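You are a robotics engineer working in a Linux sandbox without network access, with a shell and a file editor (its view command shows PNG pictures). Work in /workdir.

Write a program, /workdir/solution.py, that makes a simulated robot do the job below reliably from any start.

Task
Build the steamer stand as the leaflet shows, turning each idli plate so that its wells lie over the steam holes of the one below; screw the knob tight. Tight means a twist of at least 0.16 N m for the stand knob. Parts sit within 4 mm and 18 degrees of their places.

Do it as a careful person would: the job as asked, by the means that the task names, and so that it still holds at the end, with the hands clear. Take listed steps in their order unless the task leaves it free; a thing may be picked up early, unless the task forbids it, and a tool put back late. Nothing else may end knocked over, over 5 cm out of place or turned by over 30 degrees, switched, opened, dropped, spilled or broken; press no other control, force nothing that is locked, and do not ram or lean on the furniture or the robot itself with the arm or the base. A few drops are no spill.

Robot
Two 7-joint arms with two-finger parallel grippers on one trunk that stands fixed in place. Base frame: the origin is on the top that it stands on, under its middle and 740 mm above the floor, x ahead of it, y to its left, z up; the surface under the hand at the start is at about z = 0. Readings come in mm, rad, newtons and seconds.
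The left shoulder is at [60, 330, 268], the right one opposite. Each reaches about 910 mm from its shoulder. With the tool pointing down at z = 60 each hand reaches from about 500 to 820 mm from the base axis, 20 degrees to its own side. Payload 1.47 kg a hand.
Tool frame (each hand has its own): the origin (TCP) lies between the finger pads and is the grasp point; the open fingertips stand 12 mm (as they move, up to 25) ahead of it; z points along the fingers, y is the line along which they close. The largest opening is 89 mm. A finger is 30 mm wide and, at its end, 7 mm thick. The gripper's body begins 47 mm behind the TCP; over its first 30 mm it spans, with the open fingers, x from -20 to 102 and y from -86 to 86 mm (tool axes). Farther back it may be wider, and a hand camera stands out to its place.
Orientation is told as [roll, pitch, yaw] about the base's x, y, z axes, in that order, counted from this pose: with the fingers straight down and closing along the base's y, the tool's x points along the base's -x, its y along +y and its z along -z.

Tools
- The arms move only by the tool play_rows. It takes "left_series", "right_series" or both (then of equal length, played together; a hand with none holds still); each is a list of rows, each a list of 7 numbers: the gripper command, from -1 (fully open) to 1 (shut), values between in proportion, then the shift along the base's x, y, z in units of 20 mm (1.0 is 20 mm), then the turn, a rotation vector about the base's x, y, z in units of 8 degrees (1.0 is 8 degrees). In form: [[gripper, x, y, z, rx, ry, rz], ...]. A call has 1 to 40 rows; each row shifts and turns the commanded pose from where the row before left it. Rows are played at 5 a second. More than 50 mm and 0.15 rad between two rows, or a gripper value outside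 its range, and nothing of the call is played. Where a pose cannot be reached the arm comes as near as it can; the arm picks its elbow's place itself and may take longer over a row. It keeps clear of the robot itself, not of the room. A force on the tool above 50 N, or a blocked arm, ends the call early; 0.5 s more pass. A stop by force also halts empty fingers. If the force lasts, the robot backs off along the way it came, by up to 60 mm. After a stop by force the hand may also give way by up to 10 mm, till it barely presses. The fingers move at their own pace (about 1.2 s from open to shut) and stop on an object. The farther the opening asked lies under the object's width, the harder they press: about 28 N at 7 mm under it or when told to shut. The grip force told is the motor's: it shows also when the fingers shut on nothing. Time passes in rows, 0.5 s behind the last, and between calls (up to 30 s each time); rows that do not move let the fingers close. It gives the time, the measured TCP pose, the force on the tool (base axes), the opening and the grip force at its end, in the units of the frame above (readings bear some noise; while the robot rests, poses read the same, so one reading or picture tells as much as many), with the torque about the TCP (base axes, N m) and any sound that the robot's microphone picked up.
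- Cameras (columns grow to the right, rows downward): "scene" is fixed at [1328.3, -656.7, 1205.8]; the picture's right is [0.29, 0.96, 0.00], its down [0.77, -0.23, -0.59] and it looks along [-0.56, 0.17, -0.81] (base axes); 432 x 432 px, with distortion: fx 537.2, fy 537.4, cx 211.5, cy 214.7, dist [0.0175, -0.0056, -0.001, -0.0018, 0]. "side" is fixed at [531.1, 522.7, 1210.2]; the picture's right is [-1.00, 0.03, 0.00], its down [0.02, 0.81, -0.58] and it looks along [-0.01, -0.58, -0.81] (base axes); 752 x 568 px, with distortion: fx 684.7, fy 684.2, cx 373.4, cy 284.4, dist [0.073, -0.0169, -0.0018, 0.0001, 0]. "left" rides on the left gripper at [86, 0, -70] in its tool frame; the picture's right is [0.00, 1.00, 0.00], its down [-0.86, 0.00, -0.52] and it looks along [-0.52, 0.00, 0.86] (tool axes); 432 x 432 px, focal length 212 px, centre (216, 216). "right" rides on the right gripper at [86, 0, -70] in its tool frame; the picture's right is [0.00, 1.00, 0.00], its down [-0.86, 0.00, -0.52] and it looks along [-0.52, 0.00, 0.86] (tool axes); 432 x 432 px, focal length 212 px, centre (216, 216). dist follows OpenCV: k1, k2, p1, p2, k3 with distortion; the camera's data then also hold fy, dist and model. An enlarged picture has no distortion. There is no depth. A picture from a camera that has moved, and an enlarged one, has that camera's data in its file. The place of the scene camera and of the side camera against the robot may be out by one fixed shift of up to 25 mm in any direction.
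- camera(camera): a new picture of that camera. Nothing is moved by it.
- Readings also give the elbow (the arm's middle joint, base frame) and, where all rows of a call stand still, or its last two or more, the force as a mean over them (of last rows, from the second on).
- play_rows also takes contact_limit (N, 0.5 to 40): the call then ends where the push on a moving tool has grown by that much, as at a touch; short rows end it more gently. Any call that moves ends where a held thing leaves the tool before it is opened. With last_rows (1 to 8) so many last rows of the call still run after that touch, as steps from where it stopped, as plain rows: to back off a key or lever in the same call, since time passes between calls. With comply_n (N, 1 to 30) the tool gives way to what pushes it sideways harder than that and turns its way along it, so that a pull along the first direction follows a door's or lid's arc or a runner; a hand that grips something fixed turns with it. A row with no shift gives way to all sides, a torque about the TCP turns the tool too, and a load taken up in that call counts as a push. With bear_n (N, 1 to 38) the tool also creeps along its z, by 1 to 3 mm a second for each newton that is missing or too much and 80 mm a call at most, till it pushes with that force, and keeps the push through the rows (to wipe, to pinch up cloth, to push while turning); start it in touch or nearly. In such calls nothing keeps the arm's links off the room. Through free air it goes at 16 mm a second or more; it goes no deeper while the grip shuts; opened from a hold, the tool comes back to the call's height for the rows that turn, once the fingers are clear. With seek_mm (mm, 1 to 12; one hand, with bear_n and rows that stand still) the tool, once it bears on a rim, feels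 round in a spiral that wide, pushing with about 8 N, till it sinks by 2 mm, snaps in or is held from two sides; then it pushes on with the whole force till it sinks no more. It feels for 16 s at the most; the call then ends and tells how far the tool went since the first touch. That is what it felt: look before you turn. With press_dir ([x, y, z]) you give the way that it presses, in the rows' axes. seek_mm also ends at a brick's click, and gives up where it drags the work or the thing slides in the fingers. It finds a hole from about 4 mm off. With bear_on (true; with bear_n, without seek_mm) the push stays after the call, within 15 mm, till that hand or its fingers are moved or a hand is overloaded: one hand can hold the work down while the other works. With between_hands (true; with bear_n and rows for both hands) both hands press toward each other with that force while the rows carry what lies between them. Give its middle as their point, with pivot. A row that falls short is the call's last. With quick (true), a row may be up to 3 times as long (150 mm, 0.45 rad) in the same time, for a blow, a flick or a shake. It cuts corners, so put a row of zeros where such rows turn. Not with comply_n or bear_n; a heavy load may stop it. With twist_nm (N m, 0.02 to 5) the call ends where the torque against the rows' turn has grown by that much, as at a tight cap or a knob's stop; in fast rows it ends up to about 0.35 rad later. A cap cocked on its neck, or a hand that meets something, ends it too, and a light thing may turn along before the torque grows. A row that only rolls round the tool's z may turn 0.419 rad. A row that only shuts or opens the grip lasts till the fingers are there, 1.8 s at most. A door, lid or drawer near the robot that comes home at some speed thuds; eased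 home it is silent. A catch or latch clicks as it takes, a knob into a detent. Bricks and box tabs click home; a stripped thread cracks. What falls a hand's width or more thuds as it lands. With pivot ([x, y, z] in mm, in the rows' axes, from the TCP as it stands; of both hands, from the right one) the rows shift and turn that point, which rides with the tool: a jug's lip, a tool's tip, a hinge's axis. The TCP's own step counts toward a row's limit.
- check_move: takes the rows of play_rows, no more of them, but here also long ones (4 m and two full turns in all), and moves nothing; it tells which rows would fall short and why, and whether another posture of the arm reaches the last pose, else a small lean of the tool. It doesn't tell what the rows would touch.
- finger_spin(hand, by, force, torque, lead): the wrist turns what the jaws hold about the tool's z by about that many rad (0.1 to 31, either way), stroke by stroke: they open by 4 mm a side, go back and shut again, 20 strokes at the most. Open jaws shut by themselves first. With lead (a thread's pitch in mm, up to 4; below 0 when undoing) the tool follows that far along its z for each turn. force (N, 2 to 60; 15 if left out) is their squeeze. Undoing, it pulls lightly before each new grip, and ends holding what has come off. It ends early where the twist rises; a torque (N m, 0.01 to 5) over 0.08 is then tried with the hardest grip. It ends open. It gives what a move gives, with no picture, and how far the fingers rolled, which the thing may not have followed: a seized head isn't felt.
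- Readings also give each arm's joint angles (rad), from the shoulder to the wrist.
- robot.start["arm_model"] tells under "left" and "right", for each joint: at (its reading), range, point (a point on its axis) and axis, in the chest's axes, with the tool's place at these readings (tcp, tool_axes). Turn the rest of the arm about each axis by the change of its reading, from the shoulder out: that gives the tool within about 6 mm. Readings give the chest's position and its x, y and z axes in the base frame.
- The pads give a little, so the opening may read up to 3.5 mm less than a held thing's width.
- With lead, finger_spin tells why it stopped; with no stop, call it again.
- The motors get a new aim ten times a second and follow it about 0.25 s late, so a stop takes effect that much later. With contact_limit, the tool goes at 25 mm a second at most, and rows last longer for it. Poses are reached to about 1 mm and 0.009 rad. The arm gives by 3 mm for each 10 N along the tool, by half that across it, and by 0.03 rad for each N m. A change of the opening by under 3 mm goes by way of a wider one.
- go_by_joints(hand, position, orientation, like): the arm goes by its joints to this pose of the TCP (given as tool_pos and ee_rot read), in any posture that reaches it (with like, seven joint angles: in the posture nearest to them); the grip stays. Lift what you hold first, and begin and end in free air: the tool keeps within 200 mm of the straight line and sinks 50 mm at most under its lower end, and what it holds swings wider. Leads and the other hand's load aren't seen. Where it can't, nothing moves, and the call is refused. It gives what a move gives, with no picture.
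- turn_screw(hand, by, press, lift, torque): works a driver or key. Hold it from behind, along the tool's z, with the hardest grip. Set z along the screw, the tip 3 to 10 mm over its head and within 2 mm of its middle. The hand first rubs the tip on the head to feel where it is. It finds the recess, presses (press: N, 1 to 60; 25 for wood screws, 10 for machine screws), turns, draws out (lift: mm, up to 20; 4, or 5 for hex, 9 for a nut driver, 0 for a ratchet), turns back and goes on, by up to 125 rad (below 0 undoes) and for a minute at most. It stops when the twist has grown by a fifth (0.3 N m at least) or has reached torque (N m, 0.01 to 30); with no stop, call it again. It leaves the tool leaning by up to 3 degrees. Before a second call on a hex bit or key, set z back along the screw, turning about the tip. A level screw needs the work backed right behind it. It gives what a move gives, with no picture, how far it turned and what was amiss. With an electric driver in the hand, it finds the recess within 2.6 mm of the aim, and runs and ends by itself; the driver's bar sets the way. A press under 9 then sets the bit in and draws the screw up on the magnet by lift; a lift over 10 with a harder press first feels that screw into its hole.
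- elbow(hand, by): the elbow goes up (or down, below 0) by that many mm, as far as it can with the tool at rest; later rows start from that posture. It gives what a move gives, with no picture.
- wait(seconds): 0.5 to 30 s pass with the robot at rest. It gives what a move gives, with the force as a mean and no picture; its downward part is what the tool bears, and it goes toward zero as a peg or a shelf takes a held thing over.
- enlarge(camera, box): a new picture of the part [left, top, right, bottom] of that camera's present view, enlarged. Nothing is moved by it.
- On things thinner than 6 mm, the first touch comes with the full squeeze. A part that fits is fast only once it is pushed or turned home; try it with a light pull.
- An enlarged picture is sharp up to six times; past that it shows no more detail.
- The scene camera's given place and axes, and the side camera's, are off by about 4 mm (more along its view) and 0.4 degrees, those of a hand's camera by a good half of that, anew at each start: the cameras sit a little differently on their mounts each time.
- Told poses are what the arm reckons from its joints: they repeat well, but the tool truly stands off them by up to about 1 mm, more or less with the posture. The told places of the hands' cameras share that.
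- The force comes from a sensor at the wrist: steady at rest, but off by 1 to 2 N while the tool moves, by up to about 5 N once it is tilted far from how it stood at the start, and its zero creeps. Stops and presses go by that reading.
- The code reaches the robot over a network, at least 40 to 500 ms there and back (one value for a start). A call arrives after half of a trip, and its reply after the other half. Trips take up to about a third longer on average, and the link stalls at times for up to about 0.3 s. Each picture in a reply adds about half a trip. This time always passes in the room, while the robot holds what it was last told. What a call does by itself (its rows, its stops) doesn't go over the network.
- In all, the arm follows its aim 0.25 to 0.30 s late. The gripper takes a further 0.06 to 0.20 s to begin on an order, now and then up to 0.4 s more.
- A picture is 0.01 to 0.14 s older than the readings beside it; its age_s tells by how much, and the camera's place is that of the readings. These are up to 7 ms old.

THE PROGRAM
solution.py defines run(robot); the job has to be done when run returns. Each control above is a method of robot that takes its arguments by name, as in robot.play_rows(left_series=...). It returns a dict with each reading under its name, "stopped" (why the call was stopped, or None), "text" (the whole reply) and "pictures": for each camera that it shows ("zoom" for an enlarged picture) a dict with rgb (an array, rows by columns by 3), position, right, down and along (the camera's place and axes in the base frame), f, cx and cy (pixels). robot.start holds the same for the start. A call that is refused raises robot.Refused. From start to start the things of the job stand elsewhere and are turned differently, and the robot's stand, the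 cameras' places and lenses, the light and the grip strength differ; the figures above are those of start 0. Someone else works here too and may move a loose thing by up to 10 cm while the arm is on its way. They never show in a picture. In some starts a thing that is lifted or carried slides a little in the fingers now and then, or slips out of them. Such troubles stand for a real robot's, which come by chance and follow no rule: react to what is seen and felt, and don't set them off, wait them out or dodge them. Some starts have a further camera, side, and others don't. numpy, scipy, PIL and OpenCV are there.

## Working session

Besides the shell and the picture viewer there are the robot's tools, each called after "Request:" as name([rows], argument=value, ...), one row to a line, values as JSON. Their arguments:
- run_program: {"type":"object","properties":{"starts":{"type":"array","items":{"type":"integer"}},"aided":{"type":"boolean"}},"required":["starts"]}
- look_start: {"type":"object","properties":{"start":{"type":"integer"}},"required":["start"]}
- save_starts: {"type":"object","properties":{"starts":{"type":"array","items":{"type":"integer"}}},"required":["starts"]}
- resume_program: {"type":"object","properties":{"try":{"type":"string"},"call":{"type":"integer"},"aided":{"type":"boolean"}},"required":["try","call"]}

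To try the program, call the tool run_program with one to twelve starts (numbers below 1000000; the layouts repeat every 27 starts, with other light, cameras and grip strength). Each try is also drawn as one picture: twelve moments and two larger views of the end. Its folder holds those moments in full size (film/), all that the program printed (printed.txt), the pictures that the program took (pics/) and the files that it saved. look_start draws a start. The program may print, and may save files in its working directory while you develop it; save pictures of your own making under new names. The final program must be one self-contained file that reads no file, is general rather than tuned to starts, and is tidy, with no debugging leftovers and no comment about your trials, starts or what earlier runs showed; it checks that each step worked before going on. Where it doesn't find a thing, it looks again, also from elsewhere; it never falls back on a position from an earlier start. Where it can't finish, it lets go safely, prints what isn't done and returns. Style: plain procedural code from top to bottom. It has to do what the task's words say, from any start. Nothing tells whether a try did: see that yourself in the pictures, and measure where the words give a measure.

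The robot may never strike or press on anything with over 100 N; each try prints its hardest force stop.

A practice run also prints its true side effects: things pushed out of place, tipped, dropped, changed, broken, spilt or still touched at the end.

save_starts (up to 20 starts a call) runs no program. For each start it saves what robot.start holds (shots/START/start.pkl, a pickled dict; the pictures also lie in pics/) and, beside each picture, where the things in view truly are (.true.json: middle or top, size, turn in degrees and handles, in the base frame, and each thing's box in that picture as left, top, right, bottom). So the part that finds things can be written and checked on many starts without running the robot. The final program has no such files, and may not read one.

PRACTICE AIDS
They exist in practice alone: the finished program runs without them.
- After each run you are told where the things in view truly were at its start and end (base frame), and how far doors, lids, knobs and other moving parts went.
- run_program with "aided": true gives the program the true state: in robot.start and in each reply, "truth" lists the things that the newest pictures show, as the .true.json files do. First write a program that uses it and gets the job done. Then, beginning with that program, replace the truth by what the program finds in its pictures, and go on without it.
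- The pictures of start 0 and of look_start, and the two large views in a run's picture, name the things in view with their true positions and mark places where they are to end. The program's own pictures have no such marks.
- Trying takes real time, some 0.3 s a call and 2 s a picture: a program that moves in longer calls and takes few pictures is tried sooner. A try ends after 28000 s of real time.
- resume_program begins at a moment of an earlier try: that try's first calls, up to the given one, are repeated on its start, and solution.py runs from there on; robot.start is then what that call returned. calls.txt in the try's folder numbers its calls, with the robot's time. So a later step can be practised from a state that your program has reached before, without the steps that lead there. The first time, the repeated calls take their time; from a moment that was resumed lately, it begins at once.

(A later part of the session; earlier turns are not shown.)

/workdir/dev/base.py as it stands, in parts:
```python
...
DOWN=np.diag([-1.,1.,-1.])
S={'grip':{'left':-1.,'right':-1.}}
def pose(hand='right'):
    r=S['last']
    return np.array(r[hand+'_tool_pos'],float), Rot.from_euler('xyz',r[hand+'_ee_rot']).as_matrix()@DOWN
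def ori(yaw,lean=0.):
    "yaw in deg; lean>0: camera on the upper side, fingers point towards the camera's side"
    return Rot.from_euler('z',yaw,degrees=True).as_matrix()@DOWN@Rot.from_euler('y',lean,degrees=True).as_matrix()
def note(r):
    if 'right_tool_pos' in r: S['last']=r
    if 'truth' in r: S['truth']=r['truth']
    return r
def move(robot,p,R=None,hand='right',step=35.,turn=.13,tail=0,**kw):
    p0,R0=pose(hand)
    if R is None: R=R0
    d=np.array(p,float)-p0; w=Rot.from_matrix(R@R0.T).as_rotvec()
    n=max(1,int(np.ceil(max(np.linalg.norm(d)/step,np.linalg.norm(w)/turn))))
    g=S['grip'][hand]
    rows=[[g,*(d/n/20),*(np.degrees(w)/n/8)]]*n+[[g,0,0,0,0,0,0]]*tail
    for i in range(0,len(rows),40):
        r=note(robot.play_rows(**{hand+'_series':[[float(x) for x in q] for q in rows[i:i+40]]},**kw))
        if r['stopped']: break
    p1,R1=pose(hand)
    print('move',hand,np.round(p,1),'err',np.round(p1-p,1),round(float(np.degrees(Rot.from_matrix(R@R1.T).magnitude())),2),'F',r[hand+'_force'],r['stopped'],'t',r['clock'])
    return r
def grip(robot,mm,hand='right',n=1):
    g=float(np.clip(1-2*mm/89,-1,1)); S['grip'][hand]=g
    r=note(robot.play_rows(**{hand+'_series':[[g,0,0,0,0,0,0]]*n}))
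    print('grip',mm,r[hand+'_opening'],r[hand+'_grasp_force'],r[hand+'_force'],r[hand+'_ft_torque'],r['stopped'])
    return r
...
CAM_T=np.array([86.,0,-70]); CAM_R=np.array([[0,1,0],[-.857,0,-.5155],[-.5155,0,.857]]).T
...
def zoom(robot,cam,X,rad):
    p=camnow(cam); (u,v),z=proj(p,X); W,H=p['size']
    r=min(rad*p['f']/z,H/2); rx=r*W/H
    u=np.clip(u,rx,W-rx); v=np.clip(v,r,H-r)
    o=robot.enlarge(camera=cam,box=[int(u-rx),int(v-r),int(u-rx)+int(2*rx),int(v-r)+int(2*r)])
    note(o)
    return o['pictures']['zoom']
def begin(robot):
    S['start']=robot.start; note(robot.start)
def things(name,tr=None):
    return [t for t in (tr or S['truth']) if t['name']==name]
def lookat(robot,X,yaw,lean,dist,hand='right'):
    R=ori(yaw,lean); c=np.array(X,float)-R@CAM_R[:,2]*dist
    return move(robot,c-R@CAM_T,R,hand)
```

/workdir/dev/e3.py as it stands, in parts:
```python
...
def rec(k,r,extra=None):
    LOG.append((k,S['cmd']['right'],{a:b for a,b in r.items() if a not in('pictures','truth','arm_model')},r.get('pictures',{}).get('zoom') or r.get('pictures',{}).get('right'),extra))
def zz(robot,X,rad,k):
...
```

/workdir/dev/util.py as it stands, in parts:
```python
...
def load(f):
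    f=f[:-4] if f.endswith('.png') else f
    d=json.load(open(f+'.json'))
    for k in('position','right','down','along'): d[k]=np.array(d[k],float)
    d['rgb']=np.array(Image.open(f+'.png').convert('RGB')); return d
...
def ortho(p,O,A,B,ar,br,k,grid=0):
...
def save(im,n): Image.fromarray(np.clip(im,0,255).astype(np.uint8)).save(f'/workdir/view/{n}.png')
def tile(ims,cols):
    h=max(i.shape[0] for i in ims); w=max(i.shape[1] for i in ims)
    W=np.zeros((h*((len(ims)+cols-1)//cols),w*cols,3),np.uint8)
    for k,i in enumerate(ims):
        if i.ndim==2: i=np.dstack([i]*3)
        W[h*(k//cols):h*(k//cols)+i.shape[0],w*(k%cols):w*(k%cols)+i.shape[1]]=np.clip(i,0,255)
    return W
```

Request:
run_program(starts=[4,7,12], aided=true)

```text
start 4: the program ran to its end; ended at 46 s after 36 calls; force stops 0; side effects: none; picture: runs/006_start4/film.png
truly, at the start (base frame, mm): steamer stand middle [520.0, -286.0, 107.0], turned 135.0 degrees; dhokla pan middle [824.0, -451.0, 23.0], turned 40.0 degrees; short spacer middle [497.0, -397.0, 7.0], turned 65.0 degrees; dhokla pan middle [701.0, -657.0, 23.0], turned -106.0 degrees; long spacer middle [641.0, -281.0, 8.0], turned 49.0 degrees; idli plate middle [590.0, -478.0, 24.0], turned 146.0 degrees; long spacer middle [425.0, -354.0, 13.0], turned -155.0 degrees; idli plate middle [332.0, -239.0, 24.0], turned 63.0 degrees; long spacer middle [641.0, -342.0, 25.0], turned 3.0 degrees; idli plate middle [223.0, -88.0, 24.0], turned -130.0 degrees; long spacer middle [553.0, -151.0, 8.0], turned 51.0 degrees; idli plate middle [343.0, 32.0, 24.0], turned 160.0 degrees; short spacer middle [527.0, -81.0, 19.0], turned -4.0 degrees; stand knob middle [429.0, -89.0, 25.0], turned 125.0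 degrees; steamer stand leaflet middle [301.0, -530.0, 133.0], turned 134.0 degrees; plate board middle [343.0, -88.0, 6.0], turned 135.0 degrees
truly, at the end (base frame, mm): steamer stand middle [520.0, -286.0, 107.0], turned 135.0 degrees; dhokla pan middle [824.0, -451.0, 23.0], turned 40.0 degrees; short spacer middle [497.0, -397.0, 7.0], turned 65.0 degrees; dhokla pan middle [701.0, -657.0, 23.0], turned -106.0 degrees; long spacer middle [641.0, -281.0, 8.0], turned 49.0 degrees; idli plate middle [590.0, -478.0, 24.0], turned 146.0 degrees; long spacer middle [425.0, -354.0, 13.0], turned -155.0 degrees; idli plate middle [332.0, -239.0, 24.0], turned 63.0 degrees; long spacer middle [641.0, -342.0, 25.0], turned 3.0 degrees; idli plate middle [223.0, -88.0, 24.0], turned -130.0 degrees; long spacer middle [553.0, -151.0, 8.0], turned 51.0 degrees; idli plate middle [343.0, 32.0, 24.0], turned 160.0 degrees; short spacer middle [527.0, -81.0, 19.0], turned -4.0 degrees; stand knob middle [429.0, -89.0, 25.0], turned 125.0 degrees; pan board middle [711.0, -475.0, 6.0], turned 136.0 degrees
stopped in row 5 (right hand): the arm was blocked (forearm on something outside); the commanded pose is now the measured one
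1798033374.8099377 1798033455.8402297

start 7: the program ran to its end; ended at 36 s after 36 calls; force stops 0; side effects: none; picture: runs/006_start7/film.png
truly, at the start (base frame, mm): steamer stand middle [455.0, -425.0, 107.0], turned -49.0 degrees; dhokla pan middle [863.0, -591.0, 23.0], turned 147.0 degrees; short spacer middle [773.0, -400.0, 19.0], turned -171.0 degrees; dhokla pan middle [729.0, -734.0, 23.0], turned -141.0 degrees; long spacer middle [712.0, -466.0, 25.0], turned 123.0 degrees; idli plate middle [585.0, -543.0, 24.0], turned 140.0 degrees; long spacer middle [627.0, -310.0, 13.0], turned 136.0 degrees; idli plate middle [343.0, -279.0, 24.0], turned -175.0 degrees; long spacer middle [610.0, -338.0, 13.0], turned 48.0 degrees; idli plate middle [223.0, -159.0, 24.0], turned -130.0 degrees; long spacer middle [612.0, -230.0, 13.0], turned 51.0 degrees; idli plate middle [368.0, -18.0, 24.0], turned 29.0 degrees; short spacer middle [694.0, -248.0, 7.0], turned -46.0 degrees; stand knob middle [561.0, -201.0, 17.0], turned 46.0 degrees; steamer stand leaflet middle [259.0, -580.0, 133.0], turned 131.0 degrees; plate board middle [343.0, -159.0, 6.0], turned 135.0 degrees
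truly, at the end (base frame, mm): steamer stand middle [406.0, -447.0, 107.0], turned -50.0 degrees; dhokla pan middle [863.0, -591.0, 23.0], turned 147.0 degrees; short spacer middle [773.0, -400.0, 19.0], turned -171.0 degrees; dhokla pan middle [729.0, -734.0, 23.0], turned -141.0 degrees; long spacer middle [712.0, -466.0, 25.0], turned 123.0 degrees; idli plate middle [585.0, -543.0, 24.0], turned 140.0 degrees; long spacer middle [627.0, -310.0, 13.0], turned 136.0 degrees; idli plate middle [343.0, -279.0, 24.0], turned -175.0 degrees; long spacer middle [610.0, -338.0, 13.0], turned 48.0 degrees; idli plate middle [223.0, -159.0, 24.0], turned -130.0 degrees; long spacer middle [612.0, -230.0, 13.0], turned 51.0 degrees; idli plate middle [368.0, -18.0, 24.0], turned 29.0 degrees; short spacer middle [694.0, -248.0, 7.0], turned -46.0 degrees; stand knob middle [561.0, -201.0, 17.0], turned 46.0 degrees; steamer stand leaflet middle [259.0, -580.0, 133.0], turned 131.0 degrees; plate board middle [343.0, -159.0, 6.0], turned 135.0 degrees
1798033375.0513618 1798033443.2047622

start 12: the program ran to its end; ended at 34 s after 36 calls; force stops 0; side effects: none; picture: runs/006_start12/film.png
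truly, at the start (base frame, mm): steamer stand middle [516.0, -373.0, 107.0], turned 133.0 degrees; dhokla pan middle [873.0, -545.0, 23.0], turned -101.0 degrees; short spacer middle [787.0, -347.0, 8.0], turned 120.0 degrees; dhokla pan middle [722.0, -684.0, 23.0], turned -129.0 degrees; long spacer middle [689.0, -429.0, 25.0], turned 37.0 degrees; idli plate middle [607.0, -519.0, 24.0], turned -118.0 degrees; long spacer middle [507.0, -198.0, 25.0], turned -44.0 degrees; idli plate middle [336.0, -278.0, 24.0], turned -136.0 degrees; long spacer middle [671.0, -210.0, 13.0], turned 158.0 degrees; idli plate middle [133.0, -174.0, 24.0], turned 161.0 degrees; long spacer middle [417.0, -415.0, 13.0], turned 69.0 degrees; idli plate middle [317.0, 27.0, 24.0], turned -113.0 degrees; short spacer middle [653.0, -288.0, 7.0], turned 126.0 degrees; stand knob middle [383.0, -123.0, 25.0], turned -39.0 degrees; steamer stand leaflet middle [296.0, -610.0, 133.0], turned 133.0 degrees; plate board middle [324.0, -157.0, 6.0], turned 135.0 degrees
truly, at the end (base frame, mm): steamer stand middle [516.0, -373.0, 107.0], turned 133.0 degrees; dhokla pan middle [873.0, -545.0, 23.0], turned -101.0 degrees; short spacer middle [787.0, -347.0, 8.0], turned 120.0 degrees; dhokla pan middle [722.0, -684.0, 23.0], turned -129.0 degrees; long spacer middle [689.0, -429.0, 25.0], turned 37.0 degrees; idli plate middle [607.0, -519.0, 24.0], turned -118.0 degrees; long spacer middle [507.0, -198.0, 25.0], turned -44.0 degrees; idli plate middle [336.0, -278.0, 24.0], turned -136.0 degrees; long spacer middle [671.0, -210.0, 13.0], turned 158.0 degrees; idli plate middle [133.0, -174.0, 24.0], turned 161.0 degrees; long spacer middle [417.0, -415.0, 13.0], turned 69.0 degrees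; idli plate middle [317.0, 27.0, 24.0], turned -113.0 degrees; short spacer middle [653.0, -288.0, 7.0], turned 126.0 degrees; stand knob middle [383.0, -123.0, 25.0], turned -39.0 degrees; steamer stand leaflet middle [296.0, -610.0, 133.0], turned 133.0 degrees; plate board middle [324.0, -157.0, 6.0], turned 135.0 degrees
1798033373.267602 1798033438.6365082
```

```bash
cd /workdir; ls runs runs/*start4
```

```text
runs:
003_start1
004_start1
005_start1
006_start12
006_start4
006_start7

runs/006_start4:
calls.txt
film
film.png
log.pkl
pics
printed.txt
solution.py
```

```bash
cd /workdir/dev && cat > kin0.py <<'E'
import numpy as np,pickle
from base import *
def fk(m,q):
    R=np.eye(3);t=np.zeros(3);P=[];A=[]
    for i in range(7):
        p=R@np.array(m['point'][i])+t; a=R@np.array(m['axis'][i]); a/=np.linalg.norm(a);P.append(p);A.append(a)
        Q=Rot.from_rotvec(a*(q[i]-m['at'][i])).as_matrix(); R=Q@R; t=Q@(t-p)+p
    return R@np.array(m['tcp'])+t+[0,0,268],R@np.array(m['tool_axes']).T,np.array(P)+[0,0,268],np.array(A)
def ik(m,q,p,R):
    q=np.array(q,float)
    for _ in range(8):
        x,Q,P,A=fk(m,q); J=np.vstack([np.cross(A,x-P).T/1000,A.T*.3])
        e=np.r_[(p-x)/1000,.3*Rot.from_matrix(R@Q.T).as_rotvec()]
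        q+=J.T@np.linalg.solve(J@J.T+1e-5*np.eye(6),e)
    return q
if __name__=='__main__':
  np.set_printoptions(suppress=True,linewidth=200,precision=2)
  for s in (4,7):
    LOG,tr,am=pickle.load(open(f'../runs/006_start{s}/log.pkl','rb')); m=am['right']
    for k,c,r,pic,ex in LOG:
        R=ori(c[1],c[2])
        if k in('move','start','wait'):
            q=np.array(r['right_joint angles'])
            if k=='move':
                qq=q0
                for f in np.linspace(0,1,20): qq=ik(m,qq,c0[0]+(c[0]-c0[0])*f,ori(c0[1]+(c[1]-c0[1])*f,c0[2]+(c[2]-c0[2])*f))
            else: qq=q
            Rm=Rot.from_euler('xyz',r['right_ee_rot']).as_matrix()@DOWN
            print(k,r['clock'],c[1:],'q',q,'sim',qq[:3],'dp',r['right_tool_pos']-c[0],'dR',Rot.from_matrix(Rm@R.T).as_rotvec(degrees=True),'fk',(fk(m,q)[0]-r['right_tool_pos']).round(0),'STOP' if r['stopped'] else '')
            q0=q;c0=c;last=r
        if s==7 and k in('tip','tip2','start','wide'):
            A=np.array([pic['right'],pic['down'],pic['along']]).T@CAM_R.T
            print('      pic',k,Rm.T@(pic['position']-last['right_tool_pos']),'vs cmd',pic['position']-A@CAM_T-c[0],Rot.from_matrix(A@R.T).as_rotvec(degrees=True))
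E
python3 kin0.py
```

```text
start 0.0 (0, 0) q [-1.15 -0.33  0.71  2.22  0.23  1.19  2.59] sim [-1.15 -0.33  0.71] dp [0. 0. 0.] dR [0. 0. 0.] fk [ 0. -0.  0.] 
move 1.4 (0, 0) q [-1.15 -0.33  0.64  1.86  0.19  1.54  2.6 ] sim [-1.17 -0.33  0.66] dp [-0.6 -0.5 -0.2] dR [-0.06 -0.06 -0.  ] fk [-0.  0. -1.] 
move 6.7 (158, 46) q [-0.31 -0.74 -0.07  2.63 -0.12  0.45  0.09] sim [-0.32 -0.74 -0.07] dp [ 0.61  0.86 -0.71] dR [-0.19  0.07 -0.01] fk [0. 0. 0.] 
move 12.3 (205, 46) q [ 0.36 -0.74  0.08  2.63  0.11  0.46 -0.07] sim [ 0.36 -0.74  0.07] dp [-0.4   1.14 -0.21] dR [-0.15  0.05 -0.28] fk [ 0. -0. -0.] 
move 17.6 (250, 20) q [ 0.51 -1.05  0.    2.66  0.13  0.87 -0.23] sim [ 0.8  -1.34  0.1 ] dp [219.69  12.71  -8.91] dR [ 14.46 -11.58 -30.22] fk [-0.  1.  0.] STOP
move 21.6 (190, 20) q [-0.27 -0.52  0.43  2.31 -0.19  0.73  0.64] sim [ 0.24 -1.09 -0.03] dp [219.57  12.08  -9.01] dR [ -2.66 -18.44 -30.19] fk [-0. -0.  0.] 
move 25.7 (190, 5) q [-0.24  0.49  0.55  1.47 -0.71  1.03  0.84] sim [ 0.08 -0.16  0.01] dp [219.24  12.09  -8.27] dR [-10.33 -19.76 -27.89] fk [ 0. -0. -1.] 
move 29.6 (270, -10) q [-0.46  0.75  0.87  1.21 -0.62  1.08 -0.77] sim [-0.61  0.1   0.82] dp [219.8   12.28  -9.57] dR [ 17.54 -20.38 -23.03] fk [-0. -1. -0.] 
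move 33.9 (180, 35) q [-0.27  0.13  0.58  1.84 -1.05  0.72  1.52] sim [-0.91 -1.05  0.78] dp [220.01  13.2   -9.43] dR [  2.18 -17.57 -30.62] fk [ 0.  1. -0.] 
move 36.8 (100, -5) q [ 0.27  1.04  0.42  0.35 -0.96  1.84  1.5 ] sim [-0.06  0.06  0.14] dp [182.59  26.01  39.3 ] dR [-38.24  -5.85   9.16] fk [0. 1. 0.] 
wait 38.9 (100, -5) q [ 0.27  1.04  0.41  0.36 -0.97  1.84  1.5 ] sim [0.27 1.04 0.41] dp [182.69  26.11  39.4 ] dR [-38.37  -5.81   9.23] fk [-0.  0. -0.] 
move 40.7 (30, -25) q [ 0.27  1.04  0.41  0.36 -0.97  1.84  1.5 ] sim [50.42 20.78  6.49] dp [218.04  44.89  39.26] dR [-57.76  26.11  72.79] fk [-0.  0. -0.] 
wait 42.6 (30, -25) q [ 0.27  1.04  0.41  0.36 -0.97  1.84  1.5 ] sim [0.27 1.04 0.41] dp [218.04  44.89  39.26] dR [-57.76  26.11  72.79] fk [-0.  0. -0.] 
move 45.2 (30, -25) q [ 0.02  0.41  0.55  1.24 -0.78  1.72  1.74] sim [ 12.12 -23.39 -28.75] dp [217.65  44.85  40.18] dR [-57.87  25.94  72.69] fk [ 0. -0. -0.] 
start 0.0 (0, 0) q [-0.97 -0.46  0.34  2.37  0.16  1.22  2.42] sim [-0.97 -0.46  0.34] dp [0. 0. 0.] dR [0.   0.   0.11] fk [ 0. -0.  0.] 
      pic start [ 85.3   -0.23 -69.6 ] vs cmd [ 0.84 -0.42 -0.24] [-0.04 -0.11  0.02]
move 1.3 (0, 0) q [-0.98 -0.45  0.3   2.01  0.13  1.56  2.43] sim [-0.99 -0.45  0.31] dp [-0.3 -0.7  0.2] dR [-0.11 -0.11 -0.  ] fk [-0. -0. -0.] 
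move 6.2 (158, 46) q [-0.2  -0.75 -0.18  2.62 -0.29  0.46  0.21] sim [-0.19 -0.75 -0.18] dp [ 0.91 -0.24 -0.51] dR [ 0.05 -0.09 -0.18] fk [0. 1. 1.] 
      pic wide [ 85.62  -0.27 -69.96] vs cmd [ 0.57  0.1  -0.81] [ 0.05  0.03 -0.21]
move 9.8 (205, 46) q [ 0.46 -0.74 -0.02  2.63 -0.04  0.45  0.03] sim [ 0.47 -0.74 -0.03] dp [ 1.   -0.26 -0.11] dR [-0.04  0.1   0.01] fk [-0.  0. -0.] 
      pic wide [ 85.55   0.33 -70.07] vs cmd [ 0.6  -0.78 -0.37] [-0.08  0.2  -0.04]
move 13.3 (250, 20) q [ 0.92 -1.34  0.07  2.51  0.16  1.62 -0.24] sim [ 0.91 -1.33  0.07] dp [ 1.19 -0.89 -0.41] dR [ 0.14 -0.45 -0.03] fk [-0.  0.  0.] 
      pic wide [ 85.71   0.3  -70.14] vs cmd [ 0.87 -1.57 -0.15] [-0.03 -0.17 -0.05]
move 16.1 (190, 20) q [ 0.41 -1.09 -0.11  2.47 -0.15  1.42  0.17] sim [ 0.41 -1.1  -0.1 ] dp [ 1.07 -0.72 -0.81] dR [0.19 0.15 0.08] fk [ 0. -1. -0.] 
      pic wide [ 85.66   0.07 -70.15] vs cmd [ 0.75 -0.98 -0.81] [0.11 0.12 0.06]
move 18.9 (190, 5) q [ 0.44 -0.42 -0.61  2.27 -0.23  1.15 -0.23] sim [ 0.46 -0.44 -0.63] dp [ 1.34 -1.41 -0.57] dR [-0.13  0.05  0.11] fk [0. 1. 0.] 
      pic tip [ 85.99   0.13 -70.17] vs cmd [ 1.16 -1.47 -0.26] [-0.16  0.16  0.02]
move 22.0 (270, -10) q [ 0.71 -0.22 -0.77  2.09 -0.35  1.23 -1.5 ] sim [ 0.71 -0.23 -0.77] dp [ 1.4  -0.42 -1.07] dR [-0.08 -0.11  0.01] fk [-0.  0. -0.] 
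      pic tip [ 85.44   0.52 -69.53] vs cmd [ 1.66 -1.22 -1.15] [-0.26 -0.04 -0.11]
move 25.5 (180, 35) q [ 0.14 -0.94 -0.26  2.6  -0.22  0.86  0.01] sim [ 0.13 -0.95 -0.25] dp [ 1.81 -0.6  -1.43] dR [-0.09 -0.12 -0.04] fk [0. 0. 0.] 
      pic tip [ 85.92   0.25 -69.65] vs cmd [ 1.58 -0.89 -1.66] [-0.11  0.07 -0.04]
move 28.9 (100, -5) q [-0.18 -0.12 -0.04  2.06  0.08  1.24  1.14] sim [-0.18 -0.13 -0.05] dp [ 2.59  0.31 -0.7 ] dR [ 0.19  0.15 -0.07] fk [-0. -0. -0.] 
      pic tip [ 85.84  -0.24 -69.89] vs cmd [ 2.68  0.54 -0.74] [ 0.22  0.16 -0.  ]
wait 30.2 (100, -5) q [-0.18 -0.12 -0.04  2.06  0.08  1.24  1.14] sim [-0.18 -0.12 -0.04] dp [ 2.19  0.41 -0.8 ] dR [0.08 0.13 0.11] fk [ 0. -1.  0.] 
      pic tip2 [ 85.94  -0.37 -69.92] vs cmd [ 2.58  0.68 -0.71] [0.19 0.13 0.09]
move 33.2 (30, -25) q [-0.34 -0.44 -0.06  2.47  0.42  0.89  1.99] sim [-0.34 -0.46 -0.06] dp [ 2.74 -0.11 -1.04] dR [ 0.31  0.2  -0.04] fk [ 0.  0. -0.] 
      pic tip [ 85.86  -0.59 -69.57] vs cmd [ 3.32 -0.42 -1.29] [ 0.27  0.12 -0.01]
wait 34.6 (30, -25) q [-0.34 -0.44 -0.06  2.47  0.41  0.89  1.99] sim [-0.34 -0.44 -0.06] dp [ 2.74 -0.11 -1.04] dR [0.16 0.25 0.14] fk [ 0. -0. -0.] 
      pic tip2 [ 85.97  -0.44 -69.38] vs cmd [ 3.34 -0.4  -1.31] [0.24 0.12 0.08]
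move 36.1 (30, -25) q [-0.42 -0.86 -0.13  2.55  0.3   1.23  2.03] sim [-0.44 -0.86 -0.12] dp [ 2.45  0.15 -1.32] dR [ 0.01 -0.43 -0.07] fk [-0.  0. -0.] 
      pic tip [ 85.51  -0.43 -70.01] vs cmd [ 3.03 -0.02 -1.22] [ 0.08 -0.32 -0.11]
```

View /workdir/runs/006_start4/film.png

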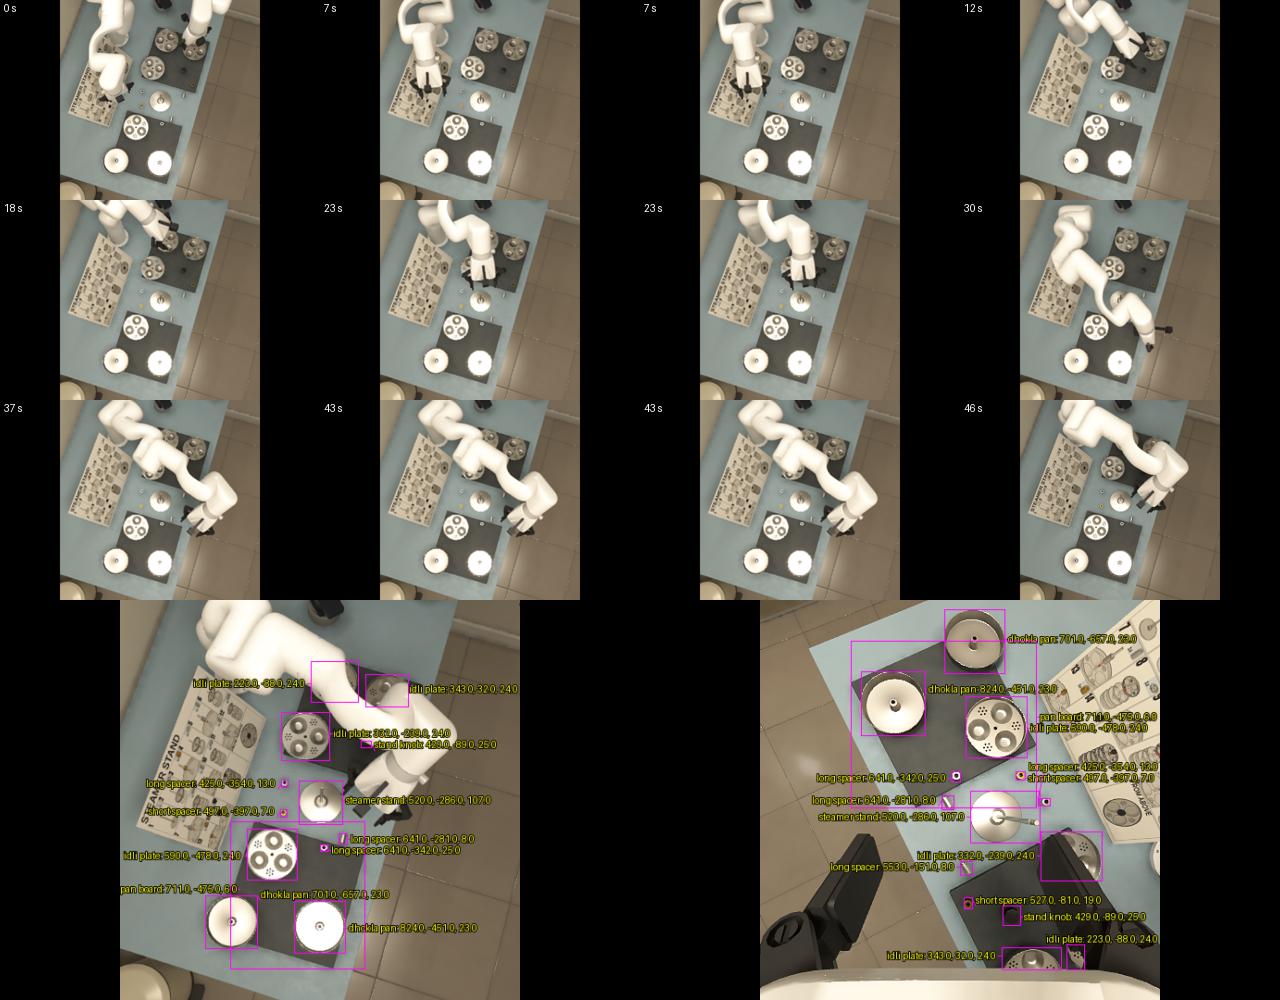

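```bash
cd /workdir
cd dev; python3 - <<'E'
from util import *
import pickle
ims=[]
for s in (7,12):
    LOG,tr,am=pickle.load(open(f'../runs/006_start{s}/log.pkl','rb'))
    ims+=[cv2.resize(l[3]['rgb'],(250,250),interpolation=cv2.INTER_AREA) for l in LOG if l[0]=='tip']
a=tile(ims,6)
ims=[]
for s in (4,18,21,9,10,13,17,24,25,2):
    d=pickle.load(open(f'../shots/{s}/start.pkl','rb'))
    o=ortho(d['pictures']['scene'],[0,0,0],[.7071,-.7071,0],[.7071,.7071,0],(-200,1300),(-700,600),.2,200)
    cv2.putText(o,str(s),(250,250),0,.6,(0,255,0));ims.append(o)
save(np.vstack([a,tile(ims,5)]),'a')
E
```

```text
(no output)
```

View /workdir/view/a.png

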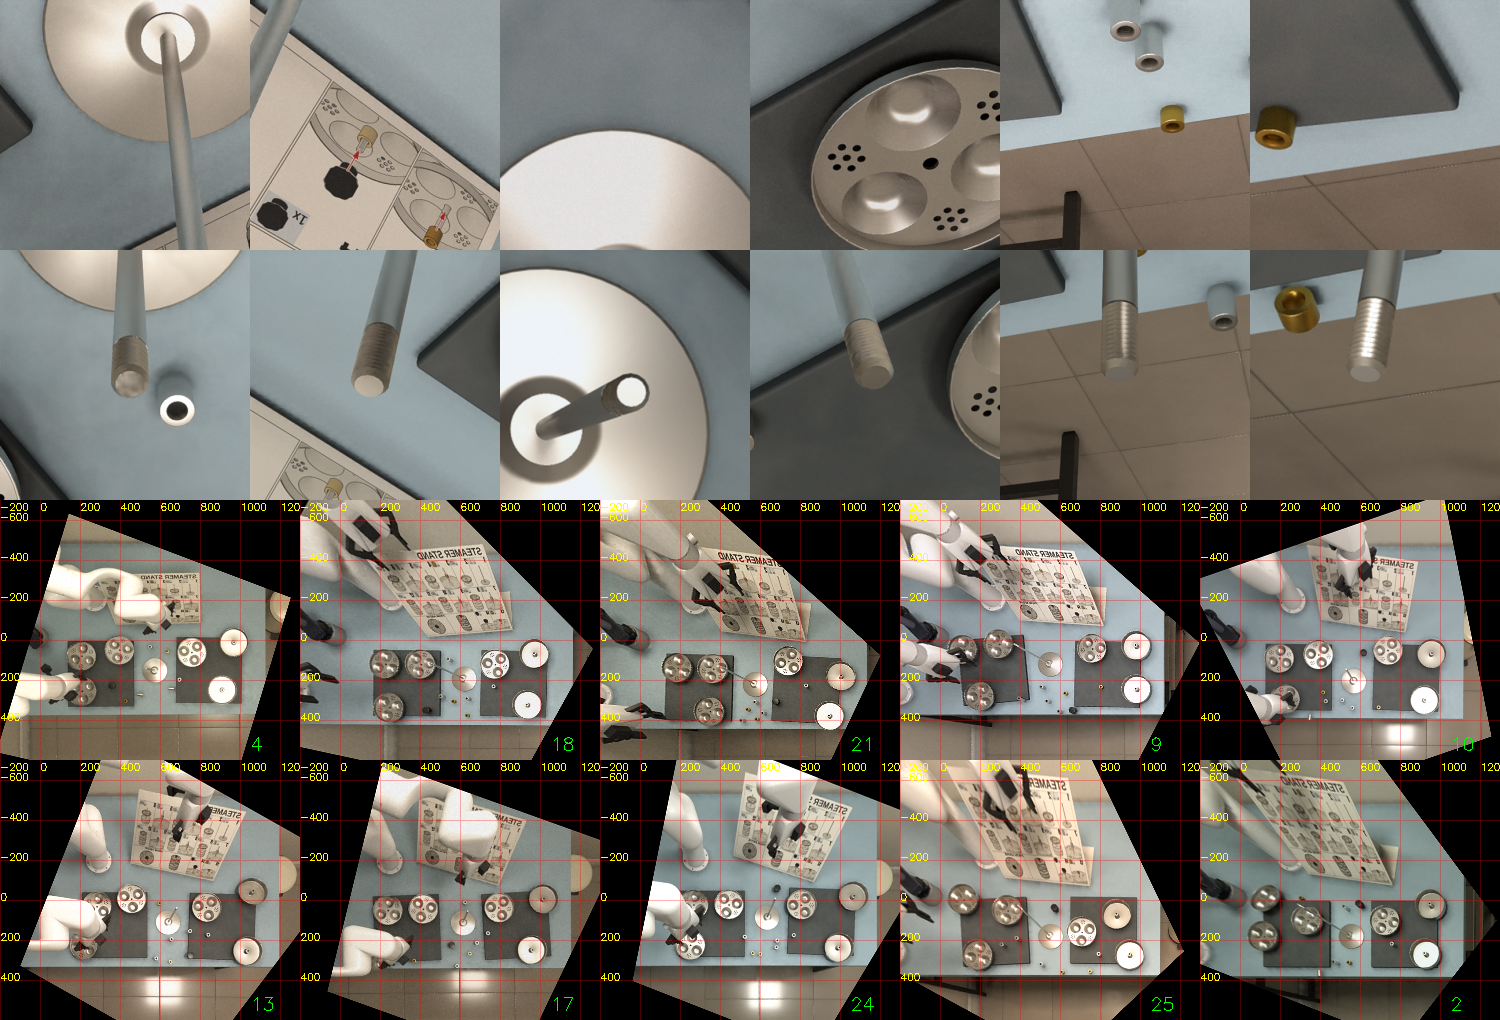

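```bash
cd /workdir
cat > dev/e4.py <<'E'
def near(name,X):
    t=min(things(name),key=lambda t:np.linalg.norm(np.array(t['centre'])-X)); return t
def tell(name,X):
    if things(name):
        t=near(name,X); print('  TRUE',name,t['centre'],t['yaw'],t['tilt'],'tcp',pose()[0]); return np.array(t['centre'])
def campose(robot):
    r=note(robot.camera(camera='right')); p=r['pictures']['right']
    A=np.array([p['right'],p['down'],p['along']]).T@CAM_R.T
    return p['position']-A@CAM_T,A
def rows(robot,d,n,tail=0,**kw):
    g=S['grip']['right']
    return note(robot.play_rows(right_series=[[g,*(np.array(d)/n/20).tolist(),0,0,0]]*n+[[g,0,0,0,0,0,0]]*tail,**kw))
def fine(robot,tr):
    move(robot,[600,-450,300],ori(90))
    p0,A0=campose(robot)
    for d,n,t in [((0,0,0),1,0)]*3+[((.5,0,0),1,0),((0,.5,0),1,0),((-.5,-.5,0),1,0),((.3,0,0),1,0),((1,0,0),1,0),((0,-1,0),1,0),((-2,1,0),1,0),((80,0,0),3,0),((0,0,0),1,0),((-80,0,0),3,2),((0,80,0),3,2),((0,-80,0),6,0),((0,0,-15),2,0),((0,0,-15),2,0),((0,0,30),2,0)]:
        r=rows(robot,d,n,t); q=pose()[0]; p,A=campose(robot)
        print(d,n,t,'err',np.round(p-p0-d,2),np.round(Rot.from_matrix(A@A0.T).as_rotvec(degrees=True),2),'read',np.round(q-p,1)); p0,A0=p,A
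    move(robot,[680,-450,350],ori(90))
    for lim in (1.5,2,2.5,3,4):
        for k in range(2):
            z=pose()[0][2]; t=S['last']['clock']; r=rows(robot,(0,0,-100 if k==0 else 100),10,contact_limit=lim); print('lim',lim,round(pose()[0][2]-z),bool(r['stopped']),round(r['clock']-t,1))
def over(robot,name,st,R,h):
    zoom(robot,'right',pose()[0]+R@[0,0,15],40); c=tell(name,pose()[0])
    p=pose()[0]+[st[0]-c[0],st[1]-c[1],h-c[2]]
    move(robot,p,R); zoom(robot,'right',st+[0,0,115],30); c=tell(name,st+[0,0,120])
    rows(robot,[st[0]-c[0],st[1]-c[1],0],1)
def knob(robot,tr):
    st=np.array(things('steamer stand',tr)[0]['centre']); K=np.array(things('stand knob',tr)[0]['centre'])
    move(robot,[450,-400,330],ori(60)); R=ori(150); move(robot,K+[0,0,300],R); grip(robot,55)
    move(robot,K+[0,0,70],R); zoom(robot,'right',K,30)
    move(robot,K+[0,0,22],R); grip(robot,0); zoom(robot,'right',K,30)
    move(robot,K+[0,0,250],R); over(robot,'stand knob',st,R,214+13+8)
    r=rows(robot,(0,0,-20),10,contact_limit=4); print(r['stopped'],r['right_force'])
    zoom(robot,'right',st+[0,0,115],30); tell('stand knob',st)
    for i in range(2):
        r=note(robot.finger_spin(hand='right',by=7 if i==0 else 25,lead=1.25,torque=.2)); print([l for l in r['text'].split('\n') if not l.startswith(('left','chest'))])
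        zoom(robot,'right',st+[0,0,115],30); tell('stand knob',st); tell('steamer stand',st)
    zoom(robot,'scene',st+[0,0,115],60)
def pan(robot,tr):
    st=np.array(things('steamer stand',tr)[0]['centre']); P=np.array(things('dhokla pan',tr)[0]['centre'])
    move(robot,[560,-450,360],ori(90)); R=ori(180-15-22,48); G=np.array([-5,67.5,14.])
    move(robot,[700,-480,330],R); grip(robot,24)
    g=P+[0,0,5.5]-R@G
    move(robot,g+[0,0,50],R); zoom(robot,'right',P,85)
    move(robot,g,R,step=5,contact_limit=5); print(S['last']['right_joint angles']); grip(robot,0); zoom(robot,'scene',P,110); tell('dhokla pan',P)
    move(robot,g+[0,0,60],R); zoom(robot,'right',P+[0,0,60],85); tell('dhokla pan',P)
    move(robot,g+[-60,0,230],R); over(robot,'dhokla pan',st,R,214+11+8); zoom(robot,'right',st+[0,0,130],85)
    r=rows(robot,(0,0,-40),20,contact_limit=4); print(r['stopped'],r['right_force']);zoom(robot,'right',st+[0,0,100],30); tell('dhokla pan',st); tell('steamer stand',st)
    r=rows(robot,(0,0,-175),35,contact_limit=4); print(r['stopped'],r['right_force'],r['right_joint angles']);zoom(robot,'scene',st,150); tell('dhokla pan',st); tell('steamer stand',st)
    grip(robot,16); rows(robot,(0,0,50),3);zoom(robot,'right',st-[0,0,80],90); tell('dhokla pan',st); tell('steamer stand',st)
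def lying(robot,tr):
    st=np.array(things('steamer stand',tr)[0]['centre']); L=np.array([553,-151,9.])
    move(robot,[520,-300,380],ori(90)); move(robot,[560,-151,330],ori(200,20))
    lookat(robot,L,200,20,200); zoom(robot,'right',L,35); zoom(robot,'right',[641,-281,9],35)
    lookat(robot,L,230,-5,170); zoom(robot,'right',L,30)
def run(robot):
    begin(robot); tr=robot.start['truth']
    move(robot,[400,250,330],hand='left')
    {(520,-357):fine,(537,-359):knob,(516,-373):pan,(520,-286):lying}[tuple(things('steamer stand',tr)[0]['centre'][:2])](robot,tr)
E
sed -i "s/^    print('move'/    if r['stopped'] or np.linalg.norm(p1-p)>2: print('move'/" dev/base.py
cat dev/base.py dev/e4.py > solution.py
```

```text
(no output)
```

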